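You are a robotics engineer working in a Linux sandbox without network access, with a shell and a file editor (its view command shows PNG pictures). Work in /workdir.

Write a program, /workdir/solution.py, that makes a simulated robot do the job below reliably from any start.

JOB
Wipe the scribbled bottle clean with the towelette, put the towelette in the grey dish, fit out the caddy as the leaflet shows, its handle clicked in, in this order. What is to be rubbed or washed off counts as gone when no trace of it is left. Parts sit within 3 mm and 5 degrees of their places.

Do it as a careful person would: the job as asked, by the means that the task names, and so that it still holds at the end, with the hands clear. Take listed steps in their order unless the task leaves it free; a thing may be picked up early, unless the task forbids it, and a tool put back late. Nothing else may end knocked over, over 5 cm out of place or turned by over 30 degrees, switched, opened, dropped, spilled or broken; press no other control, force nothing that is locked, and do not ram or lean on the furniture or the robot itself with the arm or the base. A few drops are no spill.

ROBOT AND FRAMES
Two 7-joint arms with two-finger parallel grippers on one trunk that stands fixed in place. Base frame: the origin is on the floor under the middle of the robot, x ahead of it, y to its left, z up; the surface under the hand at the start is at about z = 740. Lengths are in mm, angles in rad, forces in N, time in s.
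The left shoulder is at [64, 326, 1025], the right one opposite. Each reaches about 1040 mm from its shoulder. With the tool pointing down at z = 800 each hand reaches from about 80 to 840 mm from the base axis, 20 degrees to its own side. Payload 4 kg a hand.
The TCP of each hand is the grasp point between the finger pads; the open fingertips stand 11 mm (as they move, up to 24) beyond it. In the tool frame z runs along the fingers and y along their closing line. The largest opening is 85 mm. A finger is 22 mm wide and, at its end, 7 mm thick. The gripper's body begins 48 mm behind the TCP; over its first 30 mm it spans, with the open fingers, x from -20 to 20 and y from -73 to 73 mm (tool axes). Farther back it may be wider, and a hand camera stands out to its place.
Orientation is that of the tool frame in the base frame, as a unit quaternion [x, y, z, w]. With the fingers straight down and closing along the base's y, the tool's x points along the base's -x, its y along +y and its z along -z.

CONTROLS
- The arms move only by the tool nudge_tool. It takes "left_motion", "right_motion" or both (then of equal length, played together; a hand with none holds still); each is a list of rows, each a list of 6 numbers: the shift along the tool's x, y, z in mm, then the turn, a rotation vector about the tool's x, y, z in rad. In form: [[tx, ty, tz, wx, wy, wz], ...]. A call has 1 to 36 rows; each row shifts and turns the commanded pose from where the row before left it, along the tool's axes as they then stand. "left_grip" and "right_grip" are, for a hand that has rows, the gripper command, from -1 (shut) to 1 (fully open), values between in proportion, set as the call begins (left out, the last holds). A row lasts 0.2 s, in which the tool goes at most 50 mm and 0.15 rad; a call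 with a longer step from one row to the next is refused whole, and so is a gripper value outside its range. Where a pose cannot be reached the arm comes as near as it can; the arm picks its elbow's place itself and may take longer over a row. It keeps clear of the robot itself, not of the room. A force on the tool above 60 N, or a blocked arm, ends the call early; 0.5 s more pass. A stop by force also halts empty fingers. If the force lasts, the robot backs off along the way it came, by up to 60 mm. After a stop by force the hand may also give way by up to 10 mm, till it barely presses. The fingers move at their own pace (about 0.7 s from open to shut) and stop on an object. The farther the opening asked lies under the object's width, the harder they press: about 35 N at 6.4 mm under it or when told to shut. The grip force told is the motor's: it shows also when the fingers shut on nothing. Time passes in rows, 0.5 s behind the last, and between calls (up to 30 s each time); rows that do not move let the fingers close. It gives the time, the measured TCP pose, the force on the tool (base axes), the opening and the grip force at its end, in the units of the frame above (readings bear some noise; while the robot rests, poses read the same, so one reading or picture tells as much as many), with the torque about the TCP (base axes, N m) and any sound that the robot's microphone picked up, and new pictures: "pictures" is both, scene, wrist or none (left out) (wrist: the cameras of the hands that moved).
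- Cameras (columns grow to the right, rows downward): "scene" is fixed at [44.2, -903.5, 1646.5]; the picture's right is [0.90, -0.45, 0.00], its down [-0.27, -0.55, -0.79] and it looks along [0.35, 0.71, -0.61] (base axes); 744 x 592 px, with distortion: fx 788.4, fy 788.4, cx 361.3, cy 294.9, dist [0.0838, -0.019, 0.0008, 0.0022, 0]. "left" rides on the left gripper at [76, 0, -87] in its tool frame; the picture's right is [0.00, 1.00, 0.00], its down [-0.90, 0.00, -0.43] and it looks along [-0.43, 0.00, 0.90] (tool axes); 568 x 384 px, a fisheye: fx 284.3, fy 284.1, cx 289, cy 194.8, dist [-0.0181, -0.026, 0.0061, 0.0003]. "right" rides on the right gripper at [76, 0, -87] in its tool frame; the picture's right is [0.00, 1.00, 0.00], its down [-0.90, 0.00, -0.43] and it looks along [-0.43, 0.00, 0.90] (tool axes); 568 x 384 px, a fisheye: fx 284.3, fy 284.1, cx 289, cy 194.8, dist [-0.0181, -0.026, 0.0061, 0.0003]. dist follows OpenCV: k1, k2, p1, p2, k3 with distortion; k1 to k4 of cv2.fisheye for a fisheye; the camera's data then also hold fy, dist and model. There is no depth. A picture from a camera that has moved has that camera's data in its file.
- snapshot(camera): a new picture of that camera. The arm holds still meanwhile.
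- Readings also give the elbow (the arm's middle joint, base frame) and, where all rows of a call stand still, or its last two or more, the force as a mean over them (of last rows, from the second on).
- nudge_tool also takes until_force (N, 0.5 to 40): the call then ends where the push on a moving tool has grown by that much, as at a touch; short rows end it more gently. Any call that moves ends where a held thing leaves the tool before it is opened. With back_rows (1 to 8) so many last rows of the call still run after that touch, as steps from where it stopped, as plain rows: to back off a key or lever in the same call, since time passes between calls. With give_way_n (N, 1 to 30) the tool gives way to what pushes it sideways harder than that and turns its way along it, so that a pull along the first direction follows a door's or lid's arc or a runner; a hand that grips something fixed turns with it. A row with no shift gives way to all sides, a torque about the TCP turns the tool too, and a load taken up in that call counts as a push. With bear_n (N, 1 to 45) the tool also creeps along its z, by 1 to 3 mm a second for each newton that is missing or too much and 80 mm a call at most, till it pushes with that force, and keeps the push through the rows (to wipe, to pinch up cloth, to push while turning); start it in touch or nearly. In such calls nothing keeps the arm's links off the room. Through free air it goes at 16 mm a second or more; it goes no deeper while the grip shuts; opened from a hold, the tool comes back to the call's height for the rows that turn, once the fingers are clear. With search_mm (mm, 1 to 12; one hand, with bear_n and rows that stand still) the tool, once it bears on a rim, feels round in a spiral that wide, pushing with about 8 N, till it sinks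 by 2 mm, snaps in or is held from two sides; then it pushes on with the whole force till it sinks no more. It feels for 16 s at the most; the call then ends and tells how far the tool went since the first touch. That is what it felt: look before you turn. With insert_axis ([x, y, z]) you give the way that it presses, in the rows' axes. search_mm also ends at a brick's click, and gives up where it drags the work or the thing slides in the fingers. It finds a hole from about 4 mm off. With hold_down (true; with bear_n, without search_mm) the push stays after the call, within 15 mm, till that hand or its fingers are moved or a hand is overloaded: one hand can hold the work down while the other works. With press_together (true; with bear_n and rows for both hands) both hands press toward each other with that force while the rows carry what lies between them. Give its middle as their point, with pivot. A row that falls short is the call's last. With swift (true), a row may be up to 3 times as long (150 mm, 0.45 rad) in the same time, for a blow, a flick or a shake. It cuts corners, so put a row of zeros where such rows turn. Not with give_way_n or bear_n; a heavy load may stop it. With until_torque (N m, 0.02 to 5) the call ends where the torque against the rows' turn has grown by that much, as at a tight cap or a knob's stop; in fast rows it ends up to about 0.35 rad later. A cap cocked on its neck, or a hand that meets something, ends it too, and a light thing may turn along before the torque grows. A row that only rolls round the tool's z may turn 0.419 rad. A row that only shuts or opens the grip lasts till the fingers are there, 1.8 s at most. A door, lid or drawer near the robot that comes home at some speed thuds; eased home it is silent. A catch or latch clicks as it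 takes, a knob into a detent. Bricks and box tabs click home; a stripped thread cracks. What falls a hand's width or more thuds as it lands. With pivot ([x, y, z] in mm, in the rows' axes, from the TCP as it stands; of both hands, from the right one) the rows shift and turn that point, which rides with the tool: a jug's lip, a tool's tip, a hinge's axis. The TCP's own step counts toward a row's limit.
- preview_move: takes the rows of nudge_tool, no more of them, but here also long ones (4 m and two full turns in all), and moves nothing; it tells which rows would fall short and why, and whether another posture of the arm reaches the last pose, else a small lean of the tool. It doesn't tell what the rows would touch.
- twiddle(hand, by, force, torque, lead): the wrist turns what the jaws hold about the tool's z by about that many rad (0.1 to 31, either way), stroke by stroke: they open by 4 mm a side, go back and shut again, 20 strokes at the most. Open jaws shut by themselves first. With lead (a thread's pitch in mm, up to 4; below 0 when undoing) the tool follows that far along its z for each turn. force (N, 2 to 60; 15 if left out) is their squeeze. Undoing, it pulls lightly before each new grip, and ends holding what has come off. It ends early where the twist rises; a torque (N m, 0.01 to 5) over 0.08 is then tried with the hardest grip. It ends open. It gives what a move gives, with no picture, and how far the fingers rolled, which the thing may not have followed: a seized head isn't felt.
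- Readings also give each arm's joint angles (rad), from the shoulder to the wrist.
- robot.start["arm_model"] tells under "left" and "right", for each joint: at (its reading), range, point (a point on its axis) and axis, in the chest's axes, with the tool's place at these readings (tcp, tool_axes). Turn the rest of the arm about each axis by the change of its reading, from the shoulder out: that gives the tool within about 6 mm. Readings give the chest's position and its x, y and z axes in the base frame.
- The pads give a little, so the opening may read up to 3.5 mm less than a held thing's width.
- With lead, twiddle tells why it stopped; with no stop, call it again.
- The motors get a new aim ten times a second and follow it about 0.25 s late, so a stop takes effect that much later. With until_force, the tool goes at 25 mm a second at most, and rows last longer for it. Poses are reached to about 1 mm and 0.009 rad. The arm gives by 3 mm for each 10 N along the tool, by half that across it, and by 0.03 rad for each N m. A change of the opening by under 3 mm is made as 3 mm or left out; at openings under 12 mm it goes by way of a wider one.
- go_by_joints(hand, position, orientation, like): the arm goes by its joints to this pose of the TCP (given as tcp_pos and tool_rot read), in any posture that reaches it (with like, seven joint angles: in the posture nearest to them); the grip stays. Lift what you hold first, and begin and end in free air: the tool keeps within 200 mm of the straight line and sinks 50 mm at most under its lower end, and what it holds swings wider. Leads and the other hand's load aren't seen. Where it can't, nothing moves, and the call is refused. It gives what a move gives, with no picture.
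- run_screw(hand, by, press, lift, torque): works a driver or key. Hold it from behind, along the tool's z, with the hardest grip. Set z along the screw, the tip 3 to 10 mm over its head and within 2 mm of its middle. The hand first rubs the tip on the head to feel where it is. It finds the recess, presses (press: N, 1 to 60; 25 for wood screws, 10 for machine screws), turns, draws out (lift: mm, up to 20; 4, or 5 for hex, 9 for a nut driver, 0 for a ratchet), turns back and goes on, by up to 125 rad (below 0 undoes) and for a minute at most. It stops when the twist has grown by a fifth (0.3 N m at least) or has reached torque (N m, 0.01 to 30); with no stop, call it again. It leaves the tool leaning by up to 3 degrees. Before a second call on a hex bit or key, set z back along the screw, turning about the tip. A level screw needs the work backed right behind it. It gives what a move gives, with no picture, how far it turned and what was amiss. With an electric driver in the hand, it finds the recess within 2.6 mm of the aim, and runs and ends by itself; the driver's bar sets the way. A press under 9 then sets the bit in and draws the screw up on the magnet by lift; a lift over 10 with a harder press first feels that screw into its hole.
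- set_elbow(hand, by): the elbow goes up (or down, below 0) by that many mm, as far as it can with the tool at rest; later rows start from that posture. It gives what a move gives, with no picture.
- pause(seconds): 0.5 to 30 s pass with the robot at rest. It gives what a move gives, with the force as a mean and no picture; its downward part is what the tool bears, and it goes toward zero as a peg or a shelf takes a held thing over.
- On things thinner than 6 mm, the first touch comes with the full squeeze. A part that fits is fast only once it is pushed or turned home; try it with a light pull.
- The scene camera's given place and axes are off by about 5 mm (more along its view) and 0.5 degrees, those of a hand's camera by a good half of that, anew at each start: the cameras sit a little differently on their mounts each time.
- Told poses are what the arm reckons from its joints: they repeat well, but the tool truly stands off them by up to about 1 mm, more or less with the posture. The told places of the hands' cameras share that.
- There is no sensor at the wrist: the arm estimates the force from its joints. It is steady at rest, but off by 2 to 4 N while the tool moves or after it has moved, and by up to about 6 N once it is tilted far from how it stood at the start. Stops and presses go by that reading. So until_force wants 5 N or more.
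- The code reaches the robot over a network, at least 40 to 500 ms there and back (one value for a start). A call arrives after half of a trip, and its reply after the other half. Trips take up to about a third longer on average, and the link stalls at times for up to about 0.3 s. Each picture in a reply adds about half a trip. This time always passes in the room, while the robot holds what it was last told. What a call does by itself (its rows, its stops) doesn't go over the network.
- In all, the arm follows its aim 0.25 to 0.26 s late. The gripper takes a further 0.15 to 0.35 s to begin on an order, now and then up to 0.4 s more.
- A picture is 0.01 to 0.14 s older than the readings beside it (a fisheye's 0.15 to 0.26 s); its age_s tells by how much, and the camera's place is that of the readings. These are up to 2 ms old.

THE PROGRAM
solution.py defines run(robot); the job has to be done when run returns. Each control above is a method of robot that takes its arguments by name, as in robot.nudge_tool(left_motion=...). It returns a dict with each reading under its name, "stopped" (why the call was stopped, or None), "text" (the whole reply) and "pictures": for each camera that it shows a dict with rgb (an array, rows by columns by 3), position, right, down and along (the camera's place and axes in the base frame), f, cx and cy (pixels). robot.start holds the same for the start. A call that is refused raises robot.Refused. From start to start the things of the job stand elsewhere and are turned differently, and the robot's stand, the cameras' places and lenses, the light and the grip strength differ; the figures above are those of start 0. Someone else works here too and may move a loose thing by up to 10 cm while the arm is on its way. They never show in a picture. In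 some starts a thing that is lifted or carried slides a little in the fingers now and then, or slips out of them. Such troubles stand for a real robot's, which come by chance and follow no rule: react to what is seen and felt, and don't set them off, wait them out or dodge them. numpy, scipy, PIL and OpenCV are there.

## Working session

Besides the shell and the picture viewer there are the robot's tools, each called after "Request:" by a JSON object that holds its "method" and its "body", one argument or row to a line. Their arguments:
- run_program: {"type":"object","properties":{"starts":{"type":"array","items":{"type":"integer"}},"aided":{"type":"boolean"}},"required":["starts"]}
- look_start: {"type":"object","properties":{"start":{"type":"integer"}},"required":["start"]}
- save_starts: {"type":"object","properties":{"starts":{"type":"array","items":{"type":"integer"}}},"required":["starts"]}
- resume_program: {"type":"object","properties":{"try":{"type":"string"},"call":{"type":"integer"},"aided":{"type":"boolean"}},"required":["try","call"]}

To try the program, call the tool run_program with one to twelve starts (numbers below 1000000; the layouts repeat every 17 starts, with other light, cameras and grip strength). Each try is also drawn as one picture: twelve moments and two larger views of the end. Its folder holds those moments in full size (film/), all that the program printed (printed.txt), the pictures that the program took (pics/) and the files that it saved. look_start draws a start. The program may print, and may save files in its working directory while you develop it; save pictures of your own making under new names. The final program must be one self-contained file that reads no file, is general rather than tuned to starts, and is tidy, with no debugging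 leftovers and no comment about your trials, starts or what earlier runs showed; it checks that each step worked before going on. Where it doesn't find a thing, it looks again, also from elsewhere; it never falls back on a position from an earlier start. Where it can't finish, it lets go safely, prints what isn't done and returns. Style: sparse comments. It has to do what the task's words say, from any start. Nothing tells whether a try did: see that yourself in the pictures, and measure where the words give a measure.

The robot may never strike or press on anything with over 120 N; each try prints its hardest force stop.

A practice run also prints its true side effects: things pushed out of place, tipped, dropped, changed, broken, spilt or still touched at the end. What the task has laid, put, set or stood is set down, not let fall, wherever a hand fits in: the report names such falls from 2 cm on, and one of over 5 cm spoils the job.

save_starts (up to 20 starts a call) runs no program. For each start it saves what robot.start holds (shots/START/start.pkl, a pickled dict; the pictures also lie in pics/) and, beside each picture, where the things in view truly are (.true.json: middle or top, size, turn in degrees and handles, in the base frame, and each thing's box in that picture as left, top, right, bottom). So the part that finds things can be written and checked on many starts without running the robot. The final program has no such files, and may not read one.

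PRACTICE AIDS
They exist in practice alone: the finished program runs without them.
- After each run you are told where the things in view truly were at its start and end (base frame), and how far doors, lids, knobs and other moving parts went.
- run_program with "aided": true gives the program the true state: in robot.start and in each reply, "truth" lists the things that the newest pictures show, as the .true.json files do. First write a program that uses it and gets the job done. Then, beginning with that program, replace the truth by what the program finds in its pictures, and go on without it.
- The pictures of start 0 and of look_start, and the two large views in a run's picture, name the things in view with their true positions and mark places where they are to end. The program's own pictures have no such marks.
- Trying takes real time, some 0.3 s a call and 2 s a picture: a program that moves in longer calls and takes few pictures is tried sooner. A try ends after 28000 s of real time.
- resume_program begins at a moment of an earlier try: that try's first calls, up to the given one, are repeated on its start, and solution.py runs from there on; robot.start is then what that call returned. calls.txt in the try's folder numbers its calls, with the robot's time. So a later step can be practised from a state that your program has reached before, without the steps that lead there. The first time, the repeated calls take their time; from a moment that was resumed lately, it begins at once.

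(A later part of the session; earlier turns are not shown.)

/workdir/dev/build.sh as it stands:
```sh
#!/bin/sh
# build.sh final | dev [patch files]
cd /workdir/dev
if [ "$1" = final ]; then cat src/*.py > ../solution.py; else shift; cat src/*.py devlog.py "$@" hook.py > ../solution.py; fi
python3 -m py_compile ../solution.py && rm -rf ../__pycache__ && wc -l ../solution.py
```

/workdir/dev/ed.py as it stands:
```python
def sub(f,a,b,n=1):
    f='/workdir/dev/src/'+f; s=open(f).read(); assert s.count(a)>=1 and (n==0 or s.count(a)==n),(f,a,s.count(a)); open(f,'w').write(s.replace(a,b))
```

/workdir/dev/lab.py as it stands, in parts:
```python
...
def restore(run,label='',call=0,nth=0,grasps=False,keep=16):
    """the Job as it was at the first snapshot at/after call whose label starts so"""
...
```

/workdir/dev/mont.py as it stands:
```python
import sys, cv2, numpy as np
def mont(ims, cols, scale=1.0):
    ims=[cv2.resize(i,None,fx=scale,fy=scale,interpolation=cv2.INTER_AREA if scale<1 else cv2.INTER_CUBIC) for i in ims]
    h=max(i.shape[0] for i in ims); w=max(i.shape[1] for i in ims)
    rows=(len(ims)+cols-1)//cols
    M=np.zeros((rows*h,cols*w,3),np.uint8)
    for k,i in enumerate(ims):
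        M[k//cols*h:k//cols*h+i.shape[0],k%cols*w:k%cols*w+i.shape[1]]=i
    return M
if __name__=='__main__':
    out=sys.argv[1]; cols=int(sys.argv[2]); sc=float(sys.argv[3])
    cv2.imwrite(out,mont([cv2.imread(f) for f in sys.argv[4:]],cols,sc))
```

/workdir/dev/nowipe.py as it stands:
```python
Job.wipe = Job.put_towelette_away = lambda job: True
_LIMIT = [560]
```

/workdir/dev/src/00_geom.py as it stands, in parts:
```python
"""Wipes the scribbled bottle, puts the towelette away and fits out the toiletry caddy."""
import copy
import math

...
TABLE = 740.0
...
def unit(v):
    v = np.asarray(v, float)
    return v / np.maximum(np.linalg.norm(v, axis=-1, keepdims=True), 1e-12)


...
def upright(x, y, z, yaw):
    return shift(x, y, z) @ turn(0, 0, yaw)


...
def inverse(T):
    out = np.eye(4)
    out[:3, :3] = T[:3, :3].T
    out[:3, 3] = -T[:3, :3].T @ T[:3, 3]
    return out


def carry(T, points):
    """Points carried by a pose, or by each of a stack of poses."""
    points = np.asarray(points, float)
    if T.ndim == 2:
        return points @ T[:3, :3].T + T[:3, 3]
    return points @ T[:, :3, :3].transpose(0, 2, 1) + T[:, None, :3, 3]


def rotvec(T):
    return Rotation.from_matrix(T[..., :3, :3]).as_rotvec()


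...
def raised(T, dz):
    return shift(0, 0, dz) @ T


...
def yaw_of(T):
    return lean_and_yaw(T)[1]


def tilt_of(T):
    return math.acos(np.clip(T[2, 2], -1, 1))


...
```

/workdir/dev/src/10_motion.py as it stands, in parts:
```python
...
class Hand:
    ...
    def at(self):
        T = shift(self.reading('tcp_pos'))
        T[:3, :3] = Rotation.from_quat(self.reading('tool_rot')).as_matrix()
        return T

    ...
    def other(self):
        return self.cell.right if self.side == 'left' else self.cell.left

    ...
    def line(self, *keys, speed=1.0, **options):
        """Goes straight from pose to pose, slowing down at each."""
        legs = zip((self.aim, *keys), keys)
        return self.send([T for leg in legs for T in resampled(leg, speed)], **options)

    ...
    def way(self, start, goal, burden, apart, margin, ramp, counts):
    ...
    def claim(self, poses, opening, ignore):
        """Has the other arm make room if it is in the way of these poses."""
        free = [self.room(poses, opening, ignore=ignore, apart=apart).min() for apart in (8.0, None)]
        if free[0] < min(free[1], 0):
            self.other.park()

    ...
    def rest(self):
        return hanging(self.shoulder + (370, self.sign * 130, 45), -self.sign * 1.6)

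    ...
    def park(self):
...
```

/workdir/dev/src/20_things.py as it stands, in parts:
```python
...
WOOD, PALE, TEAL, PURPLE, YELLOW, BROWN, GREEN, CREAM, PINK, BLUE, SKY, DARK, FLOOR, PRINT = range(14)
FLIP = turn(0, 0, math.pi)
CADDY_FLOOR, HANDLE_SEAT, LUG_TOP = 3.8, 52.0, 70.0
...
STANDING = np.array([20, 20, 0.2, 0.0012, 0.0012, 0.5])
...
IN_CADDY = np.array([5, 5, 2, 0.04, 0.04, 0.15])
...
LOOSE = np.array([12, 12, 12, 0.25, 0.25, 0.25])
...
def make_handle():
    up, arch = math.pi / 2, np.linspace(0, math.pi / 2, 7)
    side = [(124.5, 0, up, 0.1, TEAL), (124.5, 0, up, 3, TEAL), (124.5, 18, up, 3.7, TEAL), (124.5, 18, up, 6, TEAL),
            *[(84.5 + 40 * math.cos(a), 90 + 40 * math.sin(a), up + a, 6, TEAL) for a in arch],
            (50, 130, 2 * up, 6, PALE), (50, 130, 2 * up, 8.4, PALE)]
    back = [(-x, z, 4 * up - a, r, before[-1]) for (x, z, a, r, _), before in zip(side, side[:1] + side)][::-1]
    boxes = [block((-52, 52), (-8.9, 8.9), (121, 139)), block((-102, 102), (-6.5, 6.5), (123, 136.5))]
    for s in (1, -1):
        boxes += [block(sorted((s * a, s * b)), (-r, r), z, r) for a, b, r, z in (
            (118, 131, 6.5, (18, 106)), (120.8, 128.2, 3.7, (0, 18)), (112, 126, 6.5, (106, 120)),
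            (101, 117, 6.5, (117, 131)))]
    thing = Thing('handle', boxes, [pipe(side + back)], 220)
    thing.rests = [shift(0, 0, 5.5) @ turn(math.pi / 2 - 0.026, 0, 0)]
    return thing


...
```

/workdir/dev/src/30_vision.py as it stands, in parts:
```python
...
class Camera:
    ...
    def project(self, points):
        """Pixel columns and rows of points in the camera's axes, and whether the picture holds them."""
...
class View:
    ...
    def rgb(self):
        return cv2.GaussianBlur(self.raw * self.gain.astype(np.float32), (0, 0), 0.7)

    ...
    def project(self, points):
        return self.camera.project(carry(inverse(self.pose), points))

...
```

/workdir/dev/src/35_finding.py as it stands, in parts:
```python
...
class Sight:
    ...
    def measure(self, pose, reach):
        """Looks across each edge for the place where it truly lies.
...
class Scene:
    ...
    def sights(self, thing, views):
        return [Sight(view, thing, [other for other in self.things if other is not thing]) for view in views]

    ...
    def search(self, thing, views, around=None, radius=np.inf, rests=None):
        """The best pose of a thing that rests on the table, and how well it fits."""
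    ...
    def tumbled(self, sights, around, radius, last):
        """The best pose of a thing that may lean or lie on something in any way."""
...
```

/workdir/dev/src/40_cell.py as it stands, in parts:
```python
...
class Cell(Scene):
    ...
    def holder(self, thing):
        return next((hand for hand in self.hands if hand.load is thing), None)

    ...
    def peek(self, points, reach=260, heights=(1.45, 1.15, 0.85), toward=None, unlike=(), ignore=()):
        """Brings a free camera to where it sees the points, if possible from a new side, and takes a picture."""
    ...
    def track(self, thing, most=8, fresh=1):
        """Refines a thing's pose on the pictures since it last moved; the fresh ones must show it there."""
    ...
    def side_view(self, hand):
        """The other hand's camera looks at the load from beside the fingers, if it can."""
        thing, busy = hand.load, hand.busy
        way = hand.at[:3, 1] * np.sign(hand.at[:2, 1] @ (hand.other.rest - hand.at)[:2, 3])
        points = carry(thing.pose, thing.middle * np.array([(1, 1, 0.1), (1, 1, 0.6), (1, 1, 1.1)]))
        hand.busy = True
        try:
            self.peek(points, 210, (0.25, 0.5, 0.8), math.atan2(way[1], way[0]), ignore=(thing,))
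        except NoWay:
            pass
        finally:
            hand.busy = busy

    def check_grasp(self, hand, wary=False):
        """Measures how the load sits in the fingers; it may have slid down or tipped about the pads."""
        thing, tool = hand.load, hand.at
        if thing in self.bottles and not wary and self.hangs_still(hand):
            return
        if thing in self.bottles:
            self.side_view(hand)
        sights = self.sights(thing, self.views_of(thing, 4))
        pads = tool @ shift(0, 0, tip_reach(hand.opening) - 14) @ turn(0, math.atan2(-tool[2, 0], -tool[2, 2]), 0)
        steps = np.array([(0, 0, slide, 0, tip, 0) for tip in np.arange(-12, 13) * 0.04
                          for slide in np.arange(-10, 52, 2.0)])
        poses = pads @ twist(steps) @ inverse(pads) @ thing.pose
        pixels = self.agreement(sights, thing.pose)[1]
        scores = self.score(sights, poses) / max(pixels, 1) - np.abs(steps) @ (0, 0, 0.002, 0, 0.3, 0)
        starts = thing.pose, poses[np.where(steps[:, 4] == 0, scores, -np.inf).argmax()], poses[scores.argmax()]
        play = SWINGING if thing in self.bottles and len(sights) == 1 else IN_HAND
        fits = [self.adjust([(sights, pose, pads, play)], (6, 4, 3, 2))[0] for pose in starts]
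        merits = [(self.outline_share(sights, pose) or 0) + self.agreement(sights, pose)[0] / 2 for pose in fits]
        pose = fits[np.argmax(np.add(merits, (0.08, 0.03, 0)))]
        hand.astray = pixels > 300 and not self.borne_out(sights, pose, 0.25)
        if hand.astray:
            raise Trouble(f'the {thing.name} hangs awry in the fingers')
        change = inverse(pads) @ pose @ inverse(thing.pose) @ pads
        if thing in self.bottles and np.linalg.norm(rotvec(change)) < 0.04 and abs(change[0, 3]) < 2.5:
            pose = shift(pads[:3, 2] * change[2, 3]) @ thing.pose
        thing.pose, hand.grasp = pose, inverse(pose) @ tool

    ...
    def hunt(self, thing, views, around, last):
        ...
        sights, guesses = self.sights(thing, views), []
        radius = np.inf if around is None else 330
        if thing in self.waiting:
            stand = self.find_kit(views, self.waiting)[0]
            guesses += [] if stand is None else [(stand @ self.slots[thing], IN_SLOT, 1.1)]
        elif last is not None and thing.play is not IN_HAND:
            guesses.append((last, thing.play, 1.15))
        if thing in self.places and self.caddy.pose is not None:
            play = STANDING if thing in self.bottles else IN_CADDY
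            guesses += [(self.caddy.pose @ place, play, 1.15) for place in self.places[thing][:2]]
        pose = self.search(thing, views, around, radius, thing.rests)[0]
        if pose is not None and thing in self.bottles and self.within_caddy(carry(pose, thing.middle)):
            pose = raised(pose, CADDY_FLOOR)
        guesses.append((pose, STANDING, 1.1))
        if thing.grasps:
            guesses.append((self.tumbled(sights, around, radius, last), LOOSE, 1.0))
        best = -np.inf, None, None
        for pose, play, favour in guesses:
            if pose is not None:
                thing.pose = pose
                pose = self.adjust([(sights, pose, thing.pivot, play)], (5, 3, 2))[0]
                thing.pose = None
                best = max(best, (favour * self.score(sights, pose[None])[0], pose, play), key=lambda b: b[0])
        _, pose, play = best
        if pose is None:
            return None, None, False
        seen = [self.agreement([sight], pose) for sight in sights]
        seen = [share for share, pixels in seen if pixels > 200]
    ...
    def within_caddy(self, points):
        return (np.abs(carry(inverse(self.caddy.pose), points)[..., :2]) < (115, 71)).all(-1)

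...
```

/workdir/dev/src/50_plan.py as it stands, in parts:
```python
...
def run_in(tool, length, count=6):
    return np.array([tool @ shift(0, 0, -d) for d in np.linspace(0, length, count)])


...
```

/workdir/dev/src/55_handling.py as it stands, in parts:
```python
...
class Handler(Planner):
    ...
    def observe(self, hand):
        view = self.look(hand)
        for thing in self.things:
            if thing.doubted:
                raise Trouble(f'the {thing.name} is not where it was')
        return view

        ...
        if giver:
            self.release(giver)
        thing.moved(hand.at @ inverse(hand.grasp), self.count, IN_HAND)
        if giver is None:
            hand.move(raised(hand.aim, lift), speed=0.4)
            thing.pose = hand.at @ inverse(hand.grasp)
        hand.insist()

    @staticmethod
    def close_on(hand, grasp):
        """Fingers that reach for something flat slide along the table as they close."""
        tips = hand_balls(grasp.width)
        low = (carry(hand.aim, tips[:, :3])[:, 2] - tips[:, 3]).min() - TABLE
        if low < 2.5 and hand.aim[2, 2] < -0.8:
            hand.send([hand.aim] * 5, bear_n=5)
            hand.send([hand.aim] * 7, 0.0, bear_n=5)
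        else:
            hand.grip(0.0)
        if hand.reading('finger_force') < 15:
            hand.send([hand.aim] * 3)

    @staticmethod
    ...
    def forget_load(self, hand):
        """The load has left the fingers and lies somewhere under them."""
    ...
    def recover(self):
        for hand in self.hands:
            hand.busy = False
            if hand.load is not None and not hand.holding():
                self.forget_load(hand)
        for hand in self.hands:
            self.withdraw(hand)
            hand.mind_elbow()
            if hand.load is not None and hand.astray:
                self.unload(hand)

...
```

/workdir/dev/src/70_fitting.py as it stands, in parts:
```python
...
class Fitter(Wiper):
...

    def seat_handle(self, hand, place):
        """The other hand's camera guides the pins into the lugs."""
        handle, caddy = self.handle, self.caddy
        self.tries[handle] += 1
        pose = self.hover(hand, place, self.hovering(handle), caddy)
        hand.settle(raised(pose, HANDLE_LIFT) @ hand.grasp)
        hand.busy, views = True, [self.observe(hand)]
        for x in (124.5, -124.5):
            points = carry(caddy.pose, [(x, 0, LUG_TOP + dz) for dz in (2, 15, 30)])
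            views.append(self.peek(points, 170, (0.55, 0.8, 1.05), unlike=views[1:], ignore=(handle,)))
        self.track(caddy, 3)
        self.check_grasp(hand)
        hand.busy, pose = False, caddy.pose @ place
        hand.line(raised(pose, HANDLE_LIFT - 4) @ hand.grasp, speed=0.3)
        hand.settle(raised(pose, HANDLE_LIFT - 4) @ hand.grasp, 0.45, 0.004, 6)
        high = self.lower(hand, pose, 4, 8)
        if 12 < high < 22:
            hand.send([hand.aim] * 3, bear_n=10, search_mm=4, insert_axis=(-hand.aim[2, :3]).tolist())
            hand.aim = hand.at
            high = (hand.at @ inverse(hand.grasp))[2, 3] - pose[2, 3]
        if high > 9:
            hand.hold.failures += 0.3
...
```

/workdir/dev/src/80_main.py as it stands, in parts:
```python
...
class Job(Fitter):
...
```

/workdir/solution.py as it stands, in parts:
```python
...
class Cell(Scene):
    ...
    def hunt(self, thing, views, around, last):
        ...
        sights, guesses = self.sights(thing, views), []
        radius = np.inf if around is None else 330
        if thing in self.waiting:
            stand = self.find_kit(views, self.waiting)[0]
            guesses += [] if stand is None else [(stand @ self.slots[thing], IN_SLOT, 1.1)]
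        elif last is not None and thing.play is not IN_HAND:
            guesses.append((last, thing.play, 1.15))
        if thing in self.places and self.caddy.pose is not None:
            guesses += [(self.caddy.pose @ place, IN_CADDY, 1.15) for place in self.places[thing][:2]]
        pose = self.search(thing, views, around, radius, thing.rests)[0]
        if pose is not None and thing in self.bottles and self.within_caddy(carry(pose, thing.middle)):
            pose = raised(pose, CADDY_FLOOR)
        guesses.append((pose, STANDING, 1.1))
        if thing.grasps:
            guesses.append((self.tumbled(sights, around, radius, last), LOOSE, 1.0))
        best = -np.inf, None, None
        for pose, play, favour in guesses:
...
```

```bash
cd /workdir; for s in 0 2 4 5 6; do echo "-- $s"; sed -n '/plan handle/,$p' runs/014_start$s/out.txt | grep -E "check_grasp|lower|Trying|track handle" | cut -c1-150; done; grep -B8 -A14 "hand cream is not where" runs/014_start1/out.txt | cut -c1-160
```

```text
-- 0
 [416] track handle -> [640 419 815] y-82 t0 ERR [-0.2 0.4 0.3] 0.4 t0
 [422] check_grasp left -> [555 116 894] y-88 t2 ERR [-0.3 3.4 1 ] -0.6 t1 slid [0.7 0.2 -0.2] [0.3 2.4 0.5]
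 [424] check_grasp left -> [555 113 894] y-87 t1 ERR [-0.7 3.9 0.6] -0.2 t3 slid [0.8 0.2 -0.4] [0.5 2.5 0.5]
Trying again: no camera gets a view of the place
 [432] check_grasp left -> [555 117 892] y93 t2 ERR [1.1 -0.5 -1.6] -0.8 t3 slid [-0.1 0 1.7] [0.9 0.8 0.5]
 [434] check_grasp left -> [554 112 895] y93 t1 ERR [0.3 -1.8 -0.6] -0.2 t1 slid [0.2 0.1 0.9] [1 1.5 0.3]
 [442] check_grasp left -> [553 115 889] y93 t1 ERR [-0.4 -0.1 0.1] -0.2 t2 slid [0.1 0.6 0.3] [0.6 0.4 -0 ]
 [443] lower left -> 1.28
-- 2
 [292] track handle -> [774 448 816] y-81 t0 ERR [-0.2 0.9 0.5] 0.4 t0
 [299] check_grasp left -> [661 94 889] y-85 t0 ERR [-1.8 -2.5 -1.8] -0.8 t2 slid [-0.6 -0.4 6 ] [-0.1 -0.2 0.8]
 [301] check_grasp left -> [660 94 895] y-84 t1 ERR [-0.6 -1.5 -2 ] -1.2 t2 slid [-0.7 -0.4 6.1] [-0.6 -0.1 0.6]
 [309] check_grasp left -> [662 95 891] y-83 t1 ERR [-0.2 -0.6 0.4] -0.4 t1 slid [0.2 0.3 3.6] [-1.9 0.6 -0 ]
 [316] lower left -> 1.51
-- 4
 [371] track handle -> [809 403 816] y-73 t0 ERR [0.9 0.1 0.8] 0.2 t0
 [377] check_grasp left -> [592 -145 892] y-173 t1 ERR [-1.2 -1 -0.3] -0.1 t1 slid [-1.6 -0 0.8] [0.1 0.3 0.5]
 [385] check_grasp left -> [592 -142 889] y-172 t1 ERR [0.4 -0.2 0.4] 0.7 t1 slid [-0.3 0.1 -0.7] [0.6 0.6 -0.2]
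 [387] lower left -> 2.09
-- 5
 [426] track handle -> [712 407 816] y-106 t1 ERR [-1.2 1.1 0.5] 0.2 t0
 [433] check_grasp left -> [553 114 895] y-89 t2 ERR [-0.5 2 0.1] 0.2 t1 slid [0.2 0.1 0.4] [0 1.6 0.3]
 [435] check_grasp left -> [552 112 896] y-88 t1 ERR [-0.6 2.7 0.5] -0.3 t1 slid [0.4 0.2 0.2] [0 1.8 0.2]
 [443] check_grasp left -> [553 108 891] y-88 t3 ERR [0.5 -0.2 3.4] -0.2 t2 slid [0.5 0.1 -2.7] [-0.8 -1.2 0.2]
 [445] lower left -> 4.24
-- 6
 [383] track handle -> [631 363 816] y-82 t0 ERR [0.4 -1.7 0.5] -0.2 t0
 [389] check_grasp left -> [578 55 893] y-98 t2 ERR [0.1 -0 -0.2] 0.3 t0 slid [-0.2 0.4 0.6] [0.1 1.9 -0.1]
 [391] check_grasp left -> [579 52 894] y-98 t0 ERR [0.6 -0.4 -0.1] 0.3 t1 slid [-0.2 0.5 0.8] [0.1 1.7 -0.2]
Trying again: no camera gets a view of the place
 [402] check_grasp left -> [579 52 894] y-98 t0 ERR [1 0.5 -0 ] 0.3 t1 slid [-0.2 0.6 0.6] [0.1 1.8 -0.1]
 [412] check_grasp left -> [578 51 890] y-98 t1 ERR [0.1 0.3 1.7] -0.1 t1 slid [0.4 -0 -0.9] [0.4 1.2 0.2]
 [419] lower left -> 19.50
[476] plan hand cream -> (goal left <seat c0.0 w14> [596 -12 744] None)
[476] take left hand cream <seat c0.0 w14>
 [479] track hand cream -> [597 -14 805] y-84 t1 ERR [-0.6 -2.1 1.3] 4.8 t0 misfit 2.6 4.8
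 [482] close_on left <seat c0.0 w14> -> 12.0 36.2 [1.3 -0.7 0.4]
[484] seat left
 [486] lower left -> 1.01
 [490] track caddy -> [634 -88 775] y91 t0 ERR [0.6 -1.1 0.2] -0.1 t0
  [490] doubt hand cream ->
 [490] track hand cream RAISED the hand cream is not where it was
Trying again: the hand cream is not where it was
[490] recover 
[491] locate hand cream
 [493] hunt hand cream -> [598 -26 745] True
= -> [597 -17 805] y-90 t8 ERR [1.5 -7.1 0.7] 0.3 t0 LOOSE
 [497] track caddy -> [634 -88 775] y91 t0 ERR [0.6 -1 0.2] 0.0 t0
 [497] track hand cream -> [597 -8 815] y-90 t6 ERR [1 2.2 10.5] 0.3 t0 misfit 11.3 6.2
[493] inspect hand cream -> False
[497] plan hand cream -> (goal left <seat c0.0 w14> [597 -12 744] None)
[497] take left hand cream <seat c0.0 w14>
 [499] track hand cream -> [597 -6 816] y-91 t3 ERR [1.1 4.1 12.4] -1.3 t0 misfit 13.8 3.7
 [501] track hand cream -> [597 -6 816] y-91 t2 ERR [1.2 3.9 11.8] -1.3 t0 misfit 13.2 3.3
 [503] close_on left <seat c0.0 w14> -> 8.4 35.6 [1.6 -1.7 0.5]
[505] seat left
 [507] track caddy -> [633 -88 775] y91 t0 ERR [0.3 -0.6 0.2] -0.3 t0
```

```bash
cd /workdir/dev; cat > t/hv.py <<'E'
import sys; sys.path.insert(0,"/workdir/dev")
from lab import *
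run=sys.argv[1]; c=int(sys.argv[2])
J=restore(run,'check_grasp',c,keep=3); h=J.holder(J.handle); t=J.handle
t.pose=h.at@inverse(h.hold.pose)
ims=[]
for v in J.views:
    s=3; im=cv2.resize(np.clip(v.rgb()*1.2,0,255).astype(np.uint8)[...,::-1],None,fx=s,fy=s,interpolation=cv2.INTER_CUBIC)
    P,W,off,w=J.sights(t,[v])[0].measure(t.pose,5); uu,ww,ok=v.project(P); u2,w2,_=v.project(P+W*(off/(W**2).sum(1))[:,None])
    f=lambda a,b:(int(((a+.5)*s-.5)*8),int(((b+.5)*s-.5)*8))
    for a,b,a2,b2,k in zip(uu,ww,u2,w2,w):
        cv2.circle(im,f(a,b),10,(0,255,255) if k else (0,0,255),-1,cv2.LINE_AA,3)
        if k: cv2.line(im,f(a,b),f(a2,b2),(0,255,0),1,cv2.LINE_AA,3)
    ims.append(cv2.getRectSubPix(im,(620,1000),(float(uu.mean()*s),575.)))
    print([x for x in v.truth if 'handle' in x['name']][0]['centre'],t.centre,[x for x in v.truth if 'handle' in x['name']][0]['tilt'],math.degrees(tilt_of(t.pose)))
cv2.imwrite('/tmp/a.png',np.hstack(ims))
E
python3 t/hv.py 014_start5 443
```

```text
[554.0, 108.0, 888.0] [552.42 108.56 888.62] 2 1.3987085624229052
[553.0, 108.0, 888.0] [552.42 108.56 888.62] 2 1.3987085624229052
[553.0, 108.0, 888.0] [552.42 108.56 888.62] 2 1.3987085624229052
```

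View /tmp/a.png

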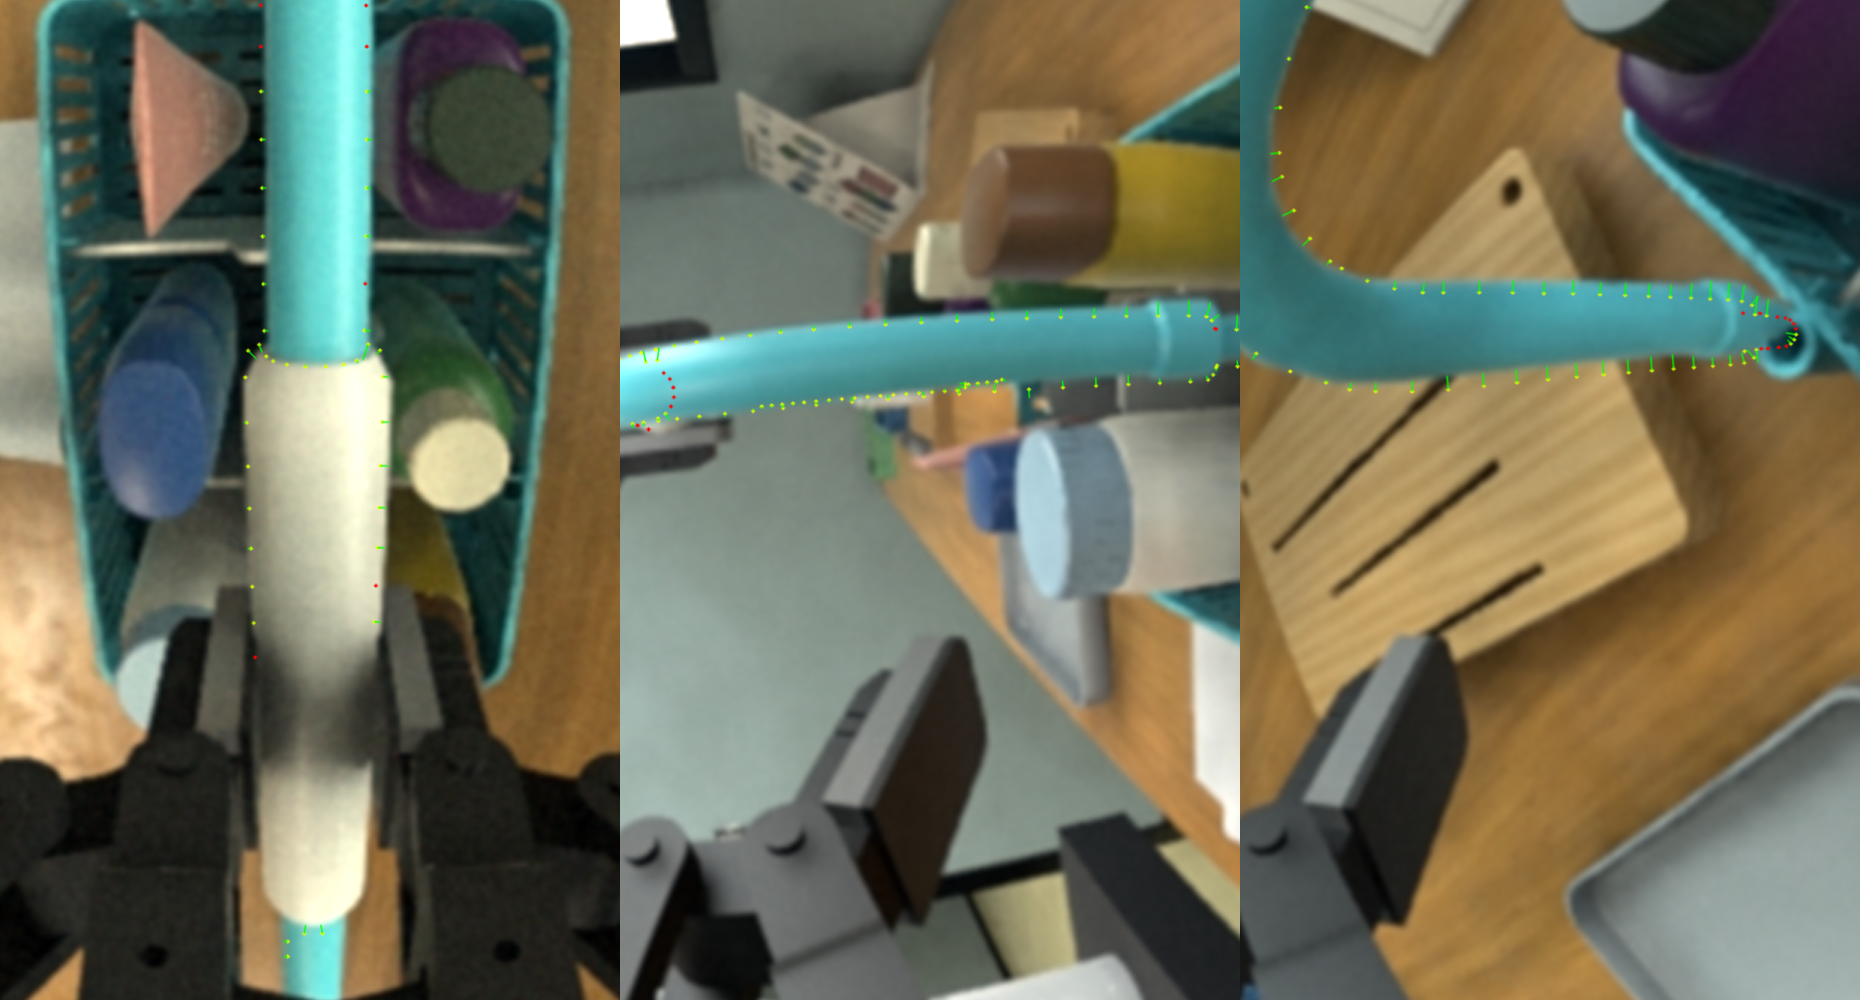

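```bash
cd /workdir/dev; python3 - <<'E'
from ed import sub
sub('20_things.py','''    side = [(124.5, 0, up, 0.1, TEAL), (124.5, 0, up, 3, TEAL), (124.5, 18, up, 3.7, TEAL), (124.5, 18, up, 6, TEAL),
            *[(84.5 + 40 * math.cos(a), 90 + 40 * math.sin(a), up + a, 6, TEAL) for a in arch],
            (50, 130, 2 * up, 6, PALE), (50, 130, 2 * up, 8.4, PALE)]''','''    side = [*[(124.5, z, up, r, TEAL) for z, r in ((0, 0.1), (0, 3), (18, 3.7), (18, 6.4), (29, 6.4), (30, 6))],
            *[(84.5 + 40 * math.cos(a), 90 + 40 * math.sin(a), up + a, 6, TEAL) for a in arch],
            (50, 130, 2 * up, 6, PALE), (50, 130, 2 * up, 7.5, PALE), (46, 130, 2 * up, 8.8, PALE)]''')
E
cat > t/hv2.py <<'E'
import sys; sys.path.insert(0,"/workdir/dev")
from lab import *
rows=[]
for run,c in (('0',422),('2',299),('4',377),('5',433),('6',389),('7',402)):
    J=restore('014_start'+run,'check_grasp',c,keep=1); h=J.holder(J.handle); t=J.handle
    t.pose=h.at@inverse(h.hold.pose); t.since=0
    J.check_grasp(h); print(run,(inverse(h.grasp) @ h.hold.pose)[:3,3].round(1),np.degrees(rotvec(inverse(h.grasp) @ h.hold.pose)).round(1))
    if run=='2': continue
    t.pose=h.at@inverse(h.hold.pose)
    P,W,off,w=J.sights(t,J.views)[0].measure(t.pose,5); L=carry(inverse(h.at),P); rows.append(np.c_[L,unit(W)@h.at[:3,:3],off/np.linalg.norm(W,axis=1)][w>0])
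r=np.vstack(rows); side=np.abs(r[:,4])>0.8
for a in range(-100,110,10):
    k=(r[:,0]>=a)&(r[:,0]<a+10)
    if k.any(): print(a,'side %.2f %.2f'%(np.median(r[k&side&(r[:,4]>0),6]),np.median(r[k&side&(r[:,4]<0),6])) if (k&side).sum()>3 else '', 'end %.2f n%d'%(np.median(r[k&~side,6]),(k&~side).sum()) if (k&~side).any() else '')
E
python3 t/hv2.py 2>/dev/null
```

```text
0 [0.3 0.6 0.2] [-0.4  1.1 -0.1]
2 [-0.1  0.5  4.4] [-0.2 -0.2  0.1]
4 [-1.5  0.3  0.3] [0.3 0.2 0.3]
5 [0.1 0.3 0.3] [-0.1  0.8  0.1]
6 [-0.2  0.4  0.3] [ 0.1  1.3 -0.2]
7 [-0.6  0.4 -1. ] [0.2 1.2 0.2]
-80  
-60  end 0.08 n6
-50  end -0.96 n6
0 side 0.28 -0.74 
10 side 0.86 -0.32 
20 side 0.73 -0.28 
30 side 0.66 -0.28 
40 side 0.40 -0.32 end -0.10 n23
50 side 0.49 -0.31 end 0.42 n22
60 side 0.51 -0.27 
70 side 0.57 -0.39 
80 side 0.67 -0.58 
90 side 0.72 -0.64 
100  
```

```bash
cd /workdir/dev; python3 - <<'E'
from ed import sub
sub('40_cell.py','''        if thing in self.bottles and np.linalg.norm(rotvec(change)) < 0.04 and abs(change[0, 3]) < 2.5:
''','''        fine = thing in self.dividers or thing is self.handle and len({sight.view.camera for sight in sights}) > 1
        if not fine and np.linalg.norm(rotvec(change)) < 0.04 and abs(change[0, 3]) < 2.5:
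''')
sub('40_cell.py','''ignore=(thing,))
        except NoWay:
            pass
''','''ignore=(thing,))
            hand.other.park()
        except NoWay:
            pass
''')
sub('40_cell.py','''        pose = self.search(thing, views, around, radius, thing.rests)[0]
        if pose is not None and thing in self.bottles and self.within_caddy(carry(pose, thing.middle)):
            pose = raised(pose, CADDY_FLOOR)
        guesses.append((pose, STANDING, 1.1))
        if thing.grasps:
            guesses.append((self.tumbled(sights, around, radius, last), LOOSE, 1.0))
        best = -np.inf, None, None
        for pose, play, favour in guesses:
            if pose is not None:
''','''        guesses.append((self.search(thing, views, around, radius, thing.rests)[0], STANDING, 1.1))
        if thing.grasps:
            guesses.append((self.tumbled(sights, around, radius, last), LOOSE, 1.0))
        best = -np.inf, None, None
        for pose, play, favour in guesses:
            if pose is not None:
                if thing in self.bottles and tilt_of(pose) < 0.22 and pose[2, 3] < TABLE + 22:
                    middle = carry(pose, thing.middle)
                    floor = TABLE + CADDY_FLOOR * self.within_caddy(middle)
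                    pose, play = upright(*middle[:2], floor, yaw_of(pose)), STANDING
''')
sub('40_cell.py','''            play = STANDING if thing in self.bottles else IN_CADDY
            guesses += [(self.caddy.pose @ place, play, 1.15) for place in self.places[thing][:2]]''',
'''            guesses += [(self.caddy.pose @ place, IN_CADDY, 1.15) for place in self.places[thing][:2]]''')
sub('40_cell.py','''        return (np.abs(carry(inverse(self.caddy.pose), points)[..., :2]) < (115, 71)).all(-1)''','''        return (np.abs(carry(inverse(self.caddy.pose), points)[..., :2]) < (115, 71)).all(-1)''')
sub('10_motion.py','for apart in (8.0, None)]','for apart in (20.0, None)]')
sub('55_handling.py','''    @staticmethod
    def release(hand):
        hand.load, hand.busy = None, False
''','''    @staticmethod
    def release(hand):
        if hand.other.load is not hand.load:
            hand.claim(run_in(hand.aim, hand.hold.run_in), hand.hold.opening, (hand.load,))
        hand.load, hand.busy = None, False
''')
sub('55_handling.py','''        self.forget_load(hand)
        hand.astray = False
        self.release(hand)''','''        self.forget_load(hand)
        hand.astray = False
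        self.release(hand)''')
sub('70_fitting.py','''    def seat_handle(self, hand, place):
        """The other hand's camera guides the pins into the lugs."""
''','''    def sight_pins(self, hand):
        """The other hand's camera measures how the handle's pins stand over the lugs."""
        caddy, views = self.caddy, []
        near = caddy.pose if (hand.other.rest[:3, 3] - caddy.centre) @ caddy.pose[:3, 0] > 0 else caddy.pose @ FLIP
        hand.busy = True
        self.observe(hand)
        for x, side in ((-124.5, None), (124.5, yaw_of(near) + 0.75), (124.5, yaw_of(near) - 0.75)):
            points = carry(near, [(x, 0, LUG_TOP + dz) for dz in (2, 15, 30)])
            with contextlib.suppress(NoWay):
                views.append(self.peek(points, 180, (0.55, 0.8, 1.05), side, views, (self.handle,)))
        self.track(caddy, 1 + len(views), 1 + len(views))
        self.check_grasp(hand)
        hand.busy = False

    def seat_handle(self, hand, place):
        """Guides the pins into the lugs and presses them home."""
''')
sub('70_fitting.py','''        hand.busy, views = True, [self.observe(hand)]
        for x in (124.5, -124.5):
            points = carry(caddy.pose, [(x, 0, LUG_TOP + dz) for dz in (2, 15, 30)])
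            views.append(self.peek(points, 170, (0.55, 0.8, 1.05), unlike=views[1:], ignore=(handle,)))
        self.track(caddy, 3)
        self.check_grasp(hand)
        hand.busy, pose = False, caddy.pose @ place
''','''        self.sight_pins(hand)
        pose = caddy.pose @ place
''')
sub('00_geom.py','import copy\n','import contextlib\nimport copy\n')
sub('40_cell.py','''        try:
            self.peek(points, 210, (0.25, 0.5, 0.8), math.atan2(way[1], way[0]), ignore=(thing,))
            hand.other.park()
        except NoWay:
            pass
        finally:
            hand.busy = busy
''','''        with contextlib.suppress(NoWay):
            self.peek(points, 210, (0.25, 0.5, 0.8), math.atan2(way[1], way[0]), ignore=(thing,))
            hand.other.park()
        hand.busy = busy
''')
E
grep -n "caddy.pose is not None\|within_caddy" src/*.py; ./build.sh dev nowipe.py
```

```text
src/40_cell.py:310:        if thing in self.places and self.caddy.pose is not None:
src/40_cell.py:320:                    floor = TABLE + CADDY_FLOOR * self.within_caddy(middle)
src/40_cell.py:336:    def within_caddy(self, points):
src/50_plan.py:101:        return self.within_caddy(carry(thing.pose, thing.balls[:, :3])).any()
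2846 ../solution.py
```

```bash
cd /workdir/dev; cat > onlywipe.py <<'E'
Job.fit_out = lambda job: True
_LIMIT = [220]
E
./build.sh dev onlywipe.py
```

```text
2846 ../solution.py
```

Request:
{"method": "run_program", "body": {
  "starts": [0,1,2,3],
  "aided": true
}}

```text
start 0: the program ran to its end; ended at 105 s after 34 calls; force stops 0; side effects: none; picture: runs/015_start0/film.png
truly, at the start (base frame, mm): towelette middle [353.0, 119.0, 745.0], its own corners [[294.0, 192.0, 740.0], [287.0, 63.0, 741.0], [411.0, 51.0, 742.0], [419.0, 187.0, 740.0]], 92% lying open; scribbled bottle middle [676.0, 154.0, 806.0], turned -114.0 degrees; grey dish top [363.0, 390.0, 743.0], turned -90.0 degrees; toiletry caddy middle [552.0, 113.0, 775.0], turned -87.0 degrees; long divider middle [600.0, 413.0, 783.0], turned -82.0 degrees; short divider middle [521.0, 402.0, 783.0], turned -82.0 degrees; short divider middle [561.0, 407.0, 783.0], turned -82.0 degrees; bath foam bottle middle [361.0, -162.0, 803.0], turned 156.0 degrees; hair oil bottle middle [583.0, -138.0, 804.0], turned 59.0 degrees; talc shaker middle [360.0, 5.0, 797.0], turned 10.0 degrees; hand cream tube middle [515.0, -319.0, 800.0], turned 124.0 degrees; deodorant stick middle [333.0, -277.0, 796.0], turned 79.0 degrees; carrying handle middle [640.0, 419.0, 815.0], turned -82.0 degrees; grey dish middle [363.0, 390.0, 751.0], turned -90.0 degrees; divider stand middle [581.0, 410.0, 752.0], turned -82.0 degrees
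truly, at the end (base frame, mm): towelette middle [353.0, 119.0, 745.0], its own corners [[294.0, 192.0, 740.0], [287.0, 63.0, 741.0], [411.0, 51.0, 742.0], [419.0, 187.0, 740.0]], 92% lying open; scribbled bottle middle [649.0, 214.0, 756.0], turned 12.0 degrees; grey dish top [363.0, 390.0, 743.0], turned -90.0 degrees; toiletry caddy middle [549.0, 113.0, 775.0], turned -86.0 degrees; long divider middle [600.0, 413.0, 783.0], turned -82.0 degrees; short divider middle [521.0, 402.0, 783.0], turned -82.0 degrees; short divider middle [561.0, 407.0, 783.0], turned -82.0 degrees; bath foam bottle middle [361.0, -162.0, 803.0], turned 156.0 degrees; hair oil bottle middle [583.0, -138.0, 804.0], turned 59.0 degrees; talc shaker middle [360.0, 5.0, 797.0], turned 10.0 degrees; hand cream tube middle [515.0, -319.0, 800.0], turned 124.0 degrees; deodorant stick middle [333.0, -277.0, 796.0], turned 79.0 degrees; carrying handle middle [640.0, 419.0, 815.0], turned -82.0 degrees; grey dish middle [363.0, 390.0, 751.0], turned -90.0 degrees; orange miniature middle [537.0, -620.0, 779.0], turned -90.0 degrees; divider stand middle [581.0, 410.0, 752.0], turned -82.0 degrees
real 167 cpu 20 [34] let_go 
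 [34] recover

start 1: the program ran to its end; ended at 314 s after 118 calls; force stops 0; side effects: none; picture: runs/015_start1/film.png
truly, at the start (base frame, mm): towelette middle [453.0, -31.0, 745.0], its own corners [[394.0, 42.0, 740.0], [387.0, -87.0, 741.0], [511.0, -99.0, 742.0], [519.0, 37.0, 740.0]], 92% lying open; scribbled bottle middle [683.0, -266.0, 806.0], turned -81.0 degrees; grey dish top [463.0, 240.0, 743.0], turned -90.0 degrees; toiletry caddy middle [632.0, -86.0, 775.0], turned 92.0 degrees; long divider middle [729.0, 291.0, 783.0], turned -87.0 degrees; short divider middle [649.0, 288.0, 783.0], turned -87.0 degrees; short divider middle [689.0, 289.0, 783.0], turned -87.0 degrees; bath foam bottle middle [481.0, -308.0, 803.0], turned 176.0 degrees; hair oil bottle middle [529.0, -436.0, 804.0], turned -5.0 degrees; talc shaker middle [568.0, -288.0, 797.0], turned -157.0 degrees; hand cream tube middle [755.0, -272.0, 800.0], turned -102.0 degrees; deodorant stick middle [598.0, -412.0, 796.0], turned -81.0 degrees; carrying handle middle [769.0, 293.0, 815.0], turned -87.0 degrees; grey dish middle [463.0, 240.0, 751.0], turned -90.0 degrees
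truly, at the end (base frame, mm): towelette middle [463.0, 237.0, 751.0], its own corners [[420.0, 181.0, 756.0], [488.0, 185.0, 745.0], [455.0, 293.0, 759.0], [407.0, 261.0, 747.0]], 47% lying open; scribbled bottle middle [461.0, 2.0, 806.0], turned 137.0 degrees; grey dish top [463.0, 240.0, 743.0], turned -90.0 degrees; toiletry caddy middle [632.0, -86.0, 775.0], turned 92.0 degrees; long divider middle [729.0, 291.0, 783.0], turned -87.0 degrees; short divider middle [649.0, 288.0, 783.0], turned -87.0 degrees; short divider middle [689.0, 289.0, 783.0], turned -87.0 degrees; bath foam bottle middle [481.0, -308.0, 803.0], turned 176.0 degrees; hair oil bottle middle [529.0, -436.0, 804.0], turned -5.0 degrees; talc shaker middle [568.0, -288.0, 797.0], turned -157.0 degrees; hand cream tube middle [755.0, -272.0, 800.0], turned -102.0 degrees; deodorant stick middle [598.0, -412.0, 796.0], turned -81.0 degrees; carrying handle middle [769.0, 293.0, 815.0], turned -87.0 degrees; rack post middle [568.0, 632.0, 795.0], turned 90.0 degrees; corner cap middle [510.0, 632.0, 764.0], turned 90.0 degrees; rack post middle [626.0, 632.0, 795.0], turned 90.0 degrees
real 1551 cpu 17 [117] let_go 
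 [117] recover

start 2: the program ran to its end; ended at 345 s after 127 calls; force stops 0; side effects: none; picture: runs/015_start2/film.png
truly, at the start (base frame, mm): towelette middle [503.0, 119.0, 745.0], its own corners [[444.0, 192.0, 740.0], [437.0, 63.0, 741.0], [561.0, 51.0, 742.0], [569.0, 187.0, 740.0]], 92% lying open; scribbled bottle middle [451.0, -115.0, 806.0], turned -25.0 degrees; grey dish top [513.0, 390.0, 743.0], turned -90.0 degrees; toiletry caddy middle [661.0, 93.0, 775.0], turned -84.0 degrees; long divider middle [734.0, 441.0, 783.0], turned -81.0 degrees; short divider middle [656.0, 427.0, 783.0], turned -81.0 degrees; short divider middle [695.0, 434.0, 783.0], turned -81.0 degrees; bath foam bottle middle [608.0, -145.0, 803.0], turned -140.0 degrees; hair oil bottle middle [476.0, -14.0, 804.0], turned -84.0 degrees; talc shaker middle [751.0, -164.0, 797.0], turned -62.0 degrees; hand cream tube middle [716.0, -89.0, 800.0], turned 22.0 degrees; deodorant stick middle [605.0, -340.0, 796.0], turned -56.0 degrees; carrying handle middle [774.0, 447.0, 815.0], turned -81.0 degrees; grey dish middle [513.0, 390.0, 751.0], turned -90.0 degrees
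truly, at the end (base frame, mm): towelette middle [511.0, 388.0, 752.0], its own corners [[559.0, 329.0, 747.0], [556.0, 412.0, 748.0], [442.0, 401.0, 764.0], [466.0, 337.0, 748.0]], 51% lying open; scribbled bottle middle [534.0, -245.0, 806.0], turned 0.0 degrees; grey dish top [513.0, 390.0, 743.0], turned -90.0 degrees; toiletry caddy middle [661.0, 93.0, 775.0], turned -84.0 degrees; long divider middle [734.0, 441.0, 783.0], turned -81.0 degrees; short divider middle [656.0, 427.0, 783.0], turned -81.0 degrees; short divider middle [695.0, 434.0, 783.0], turned -81.0 degrees; bath foam bottle middle [608.0, -145.0, 803.0], turned -140.0 degrees; hair oil bottle middle [476.0, -14.0, 804.0], turned -84.0 degrees; talc shaker middle [751.0, -164.0, 797.0], turned -62.0 degrees; hand cream tube middle [716.0, -89.0, 800.0], turned 22.0 degrees; deodorant stick middle [605.0, -340.0, 796.0], turned -56.0 degrees; carrying handle middle [774.0, 447.0, 815.0], turned -81.0 degrees; grey dish middle [513.0, 390.0, 751.0], turned -90.0 degrees; soap saucer middle [546.0, -630.0, 751.0], turned -86.0 degrees; guest soap middle [478.0, -715.0, 753.0], turned -98.0 degrees
real 2452 cpu 17 [125] let_go 
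 [125] recover

start 3: the program ran to its end; ended at 299 s after 118 calls; force stops 0; side effects: none; picture: runs/015_start3/film.png
truly, at the start (base frame, mm): towelette middle [403.0, 119.0, 745.0], its own corners [[344.0, 192.0, 740.0], [337.0, 63.0, 741.0], [461.0, 51.0, 742.0], [469.0, 187.0, 740.0]], 92% lying open; scribbled bottle middle [406.0, -214.0, 806.0], turned 111.0 degrees; grey dish top [413.0, 390.0, 743.0], turned -90.0 degrees; toiletry caddy middle [579.0, 87.0, 775.0], turned 91.0 degrees; long divider middle [678.0, 415.0, 783.0], turned -101.0 degrees; short divider middle [599.0, 430.0, 783.0], turned -101.0 degrees; short divider middle [638.0, 422.0, 783.0], turned -101.0 degrees; bath foam bottle middle [714.0, -71.0, 803.0], turned 42.0 degrees; hair oil bottle middle [406.0, -61.0, 804.0], turned -62.0 degrees; talc shaker middle [676.0, -181.0, 797.0], turned 7.0 degrees; hand cream tube middle [592.0, -156.0, 800.0], turned -85.0 degrees; deodorant stick middle [532.0, -89.0, 796.0], turned 13.0 degrees; carrying handle middle [717.0, 407.0, 815.0], turned -101.0 degrees; grey dish middle [413.0, 390.0, 751.0], turned -90.0 degrees; leaflet middle [861.0, 24.0, 873.0], turned -90.0 degrees
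truly, at the end (base frame, mm): towelette middle [430.0, 391.0, 753.0], its own corners [[405.0, 350.0, 752.0], [446.0, 365.0, 749.0], [447.0, 451.0, 754.0], [374.0, 440.0, 744.0]], 51% lying open; scribbled bottle middle [460.0, -223.0, 806.0], turned -1.0 degrees; grey dish top [413.0, 390.0, 743.0], turned -90.0 degrees; toiletry caddy middle [579.0, 87.0, 775.0], turned 91.0 degrees; long divider middle [678.0, 415.0, 783.0], turned -101.0 degrees; short divider middle [599.0, 430.0, 783.0], turned -101.0 degrees; short divider middle [638.0, 422.0, 783.0], turned -101.0 degrees; bath foam bottle middle [714.0, -71.0, 803.0], turned 42.0 degrees; hair oil bottle middle [406.0, -61.0, 804.0], turned -62.0 degrees; talc shaker middle [676.0, -181.0, 797.0], turned 7.0 degrees; hand cream tube middle [592.0, -156.0, 800.0], turned -85.0 degrees; deodorant stick middle [532.0, -89.0, 796.0], turned 13.0 degrees; carrying handle middle [717.0, 407.0, 815.0], turned -101.0 degrees; grey dish middle [413.0, 390.0, 751.0], turned -90.0 degrees; soap saucer middle [446.0, -630.0, 751.0], turned -86.0 degrees; orange miniature middle [587.0, -620.0, 779.0], turned -90.0 degrees
real 1640 cpu 21 [115] let_go 
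 [115] recover
```

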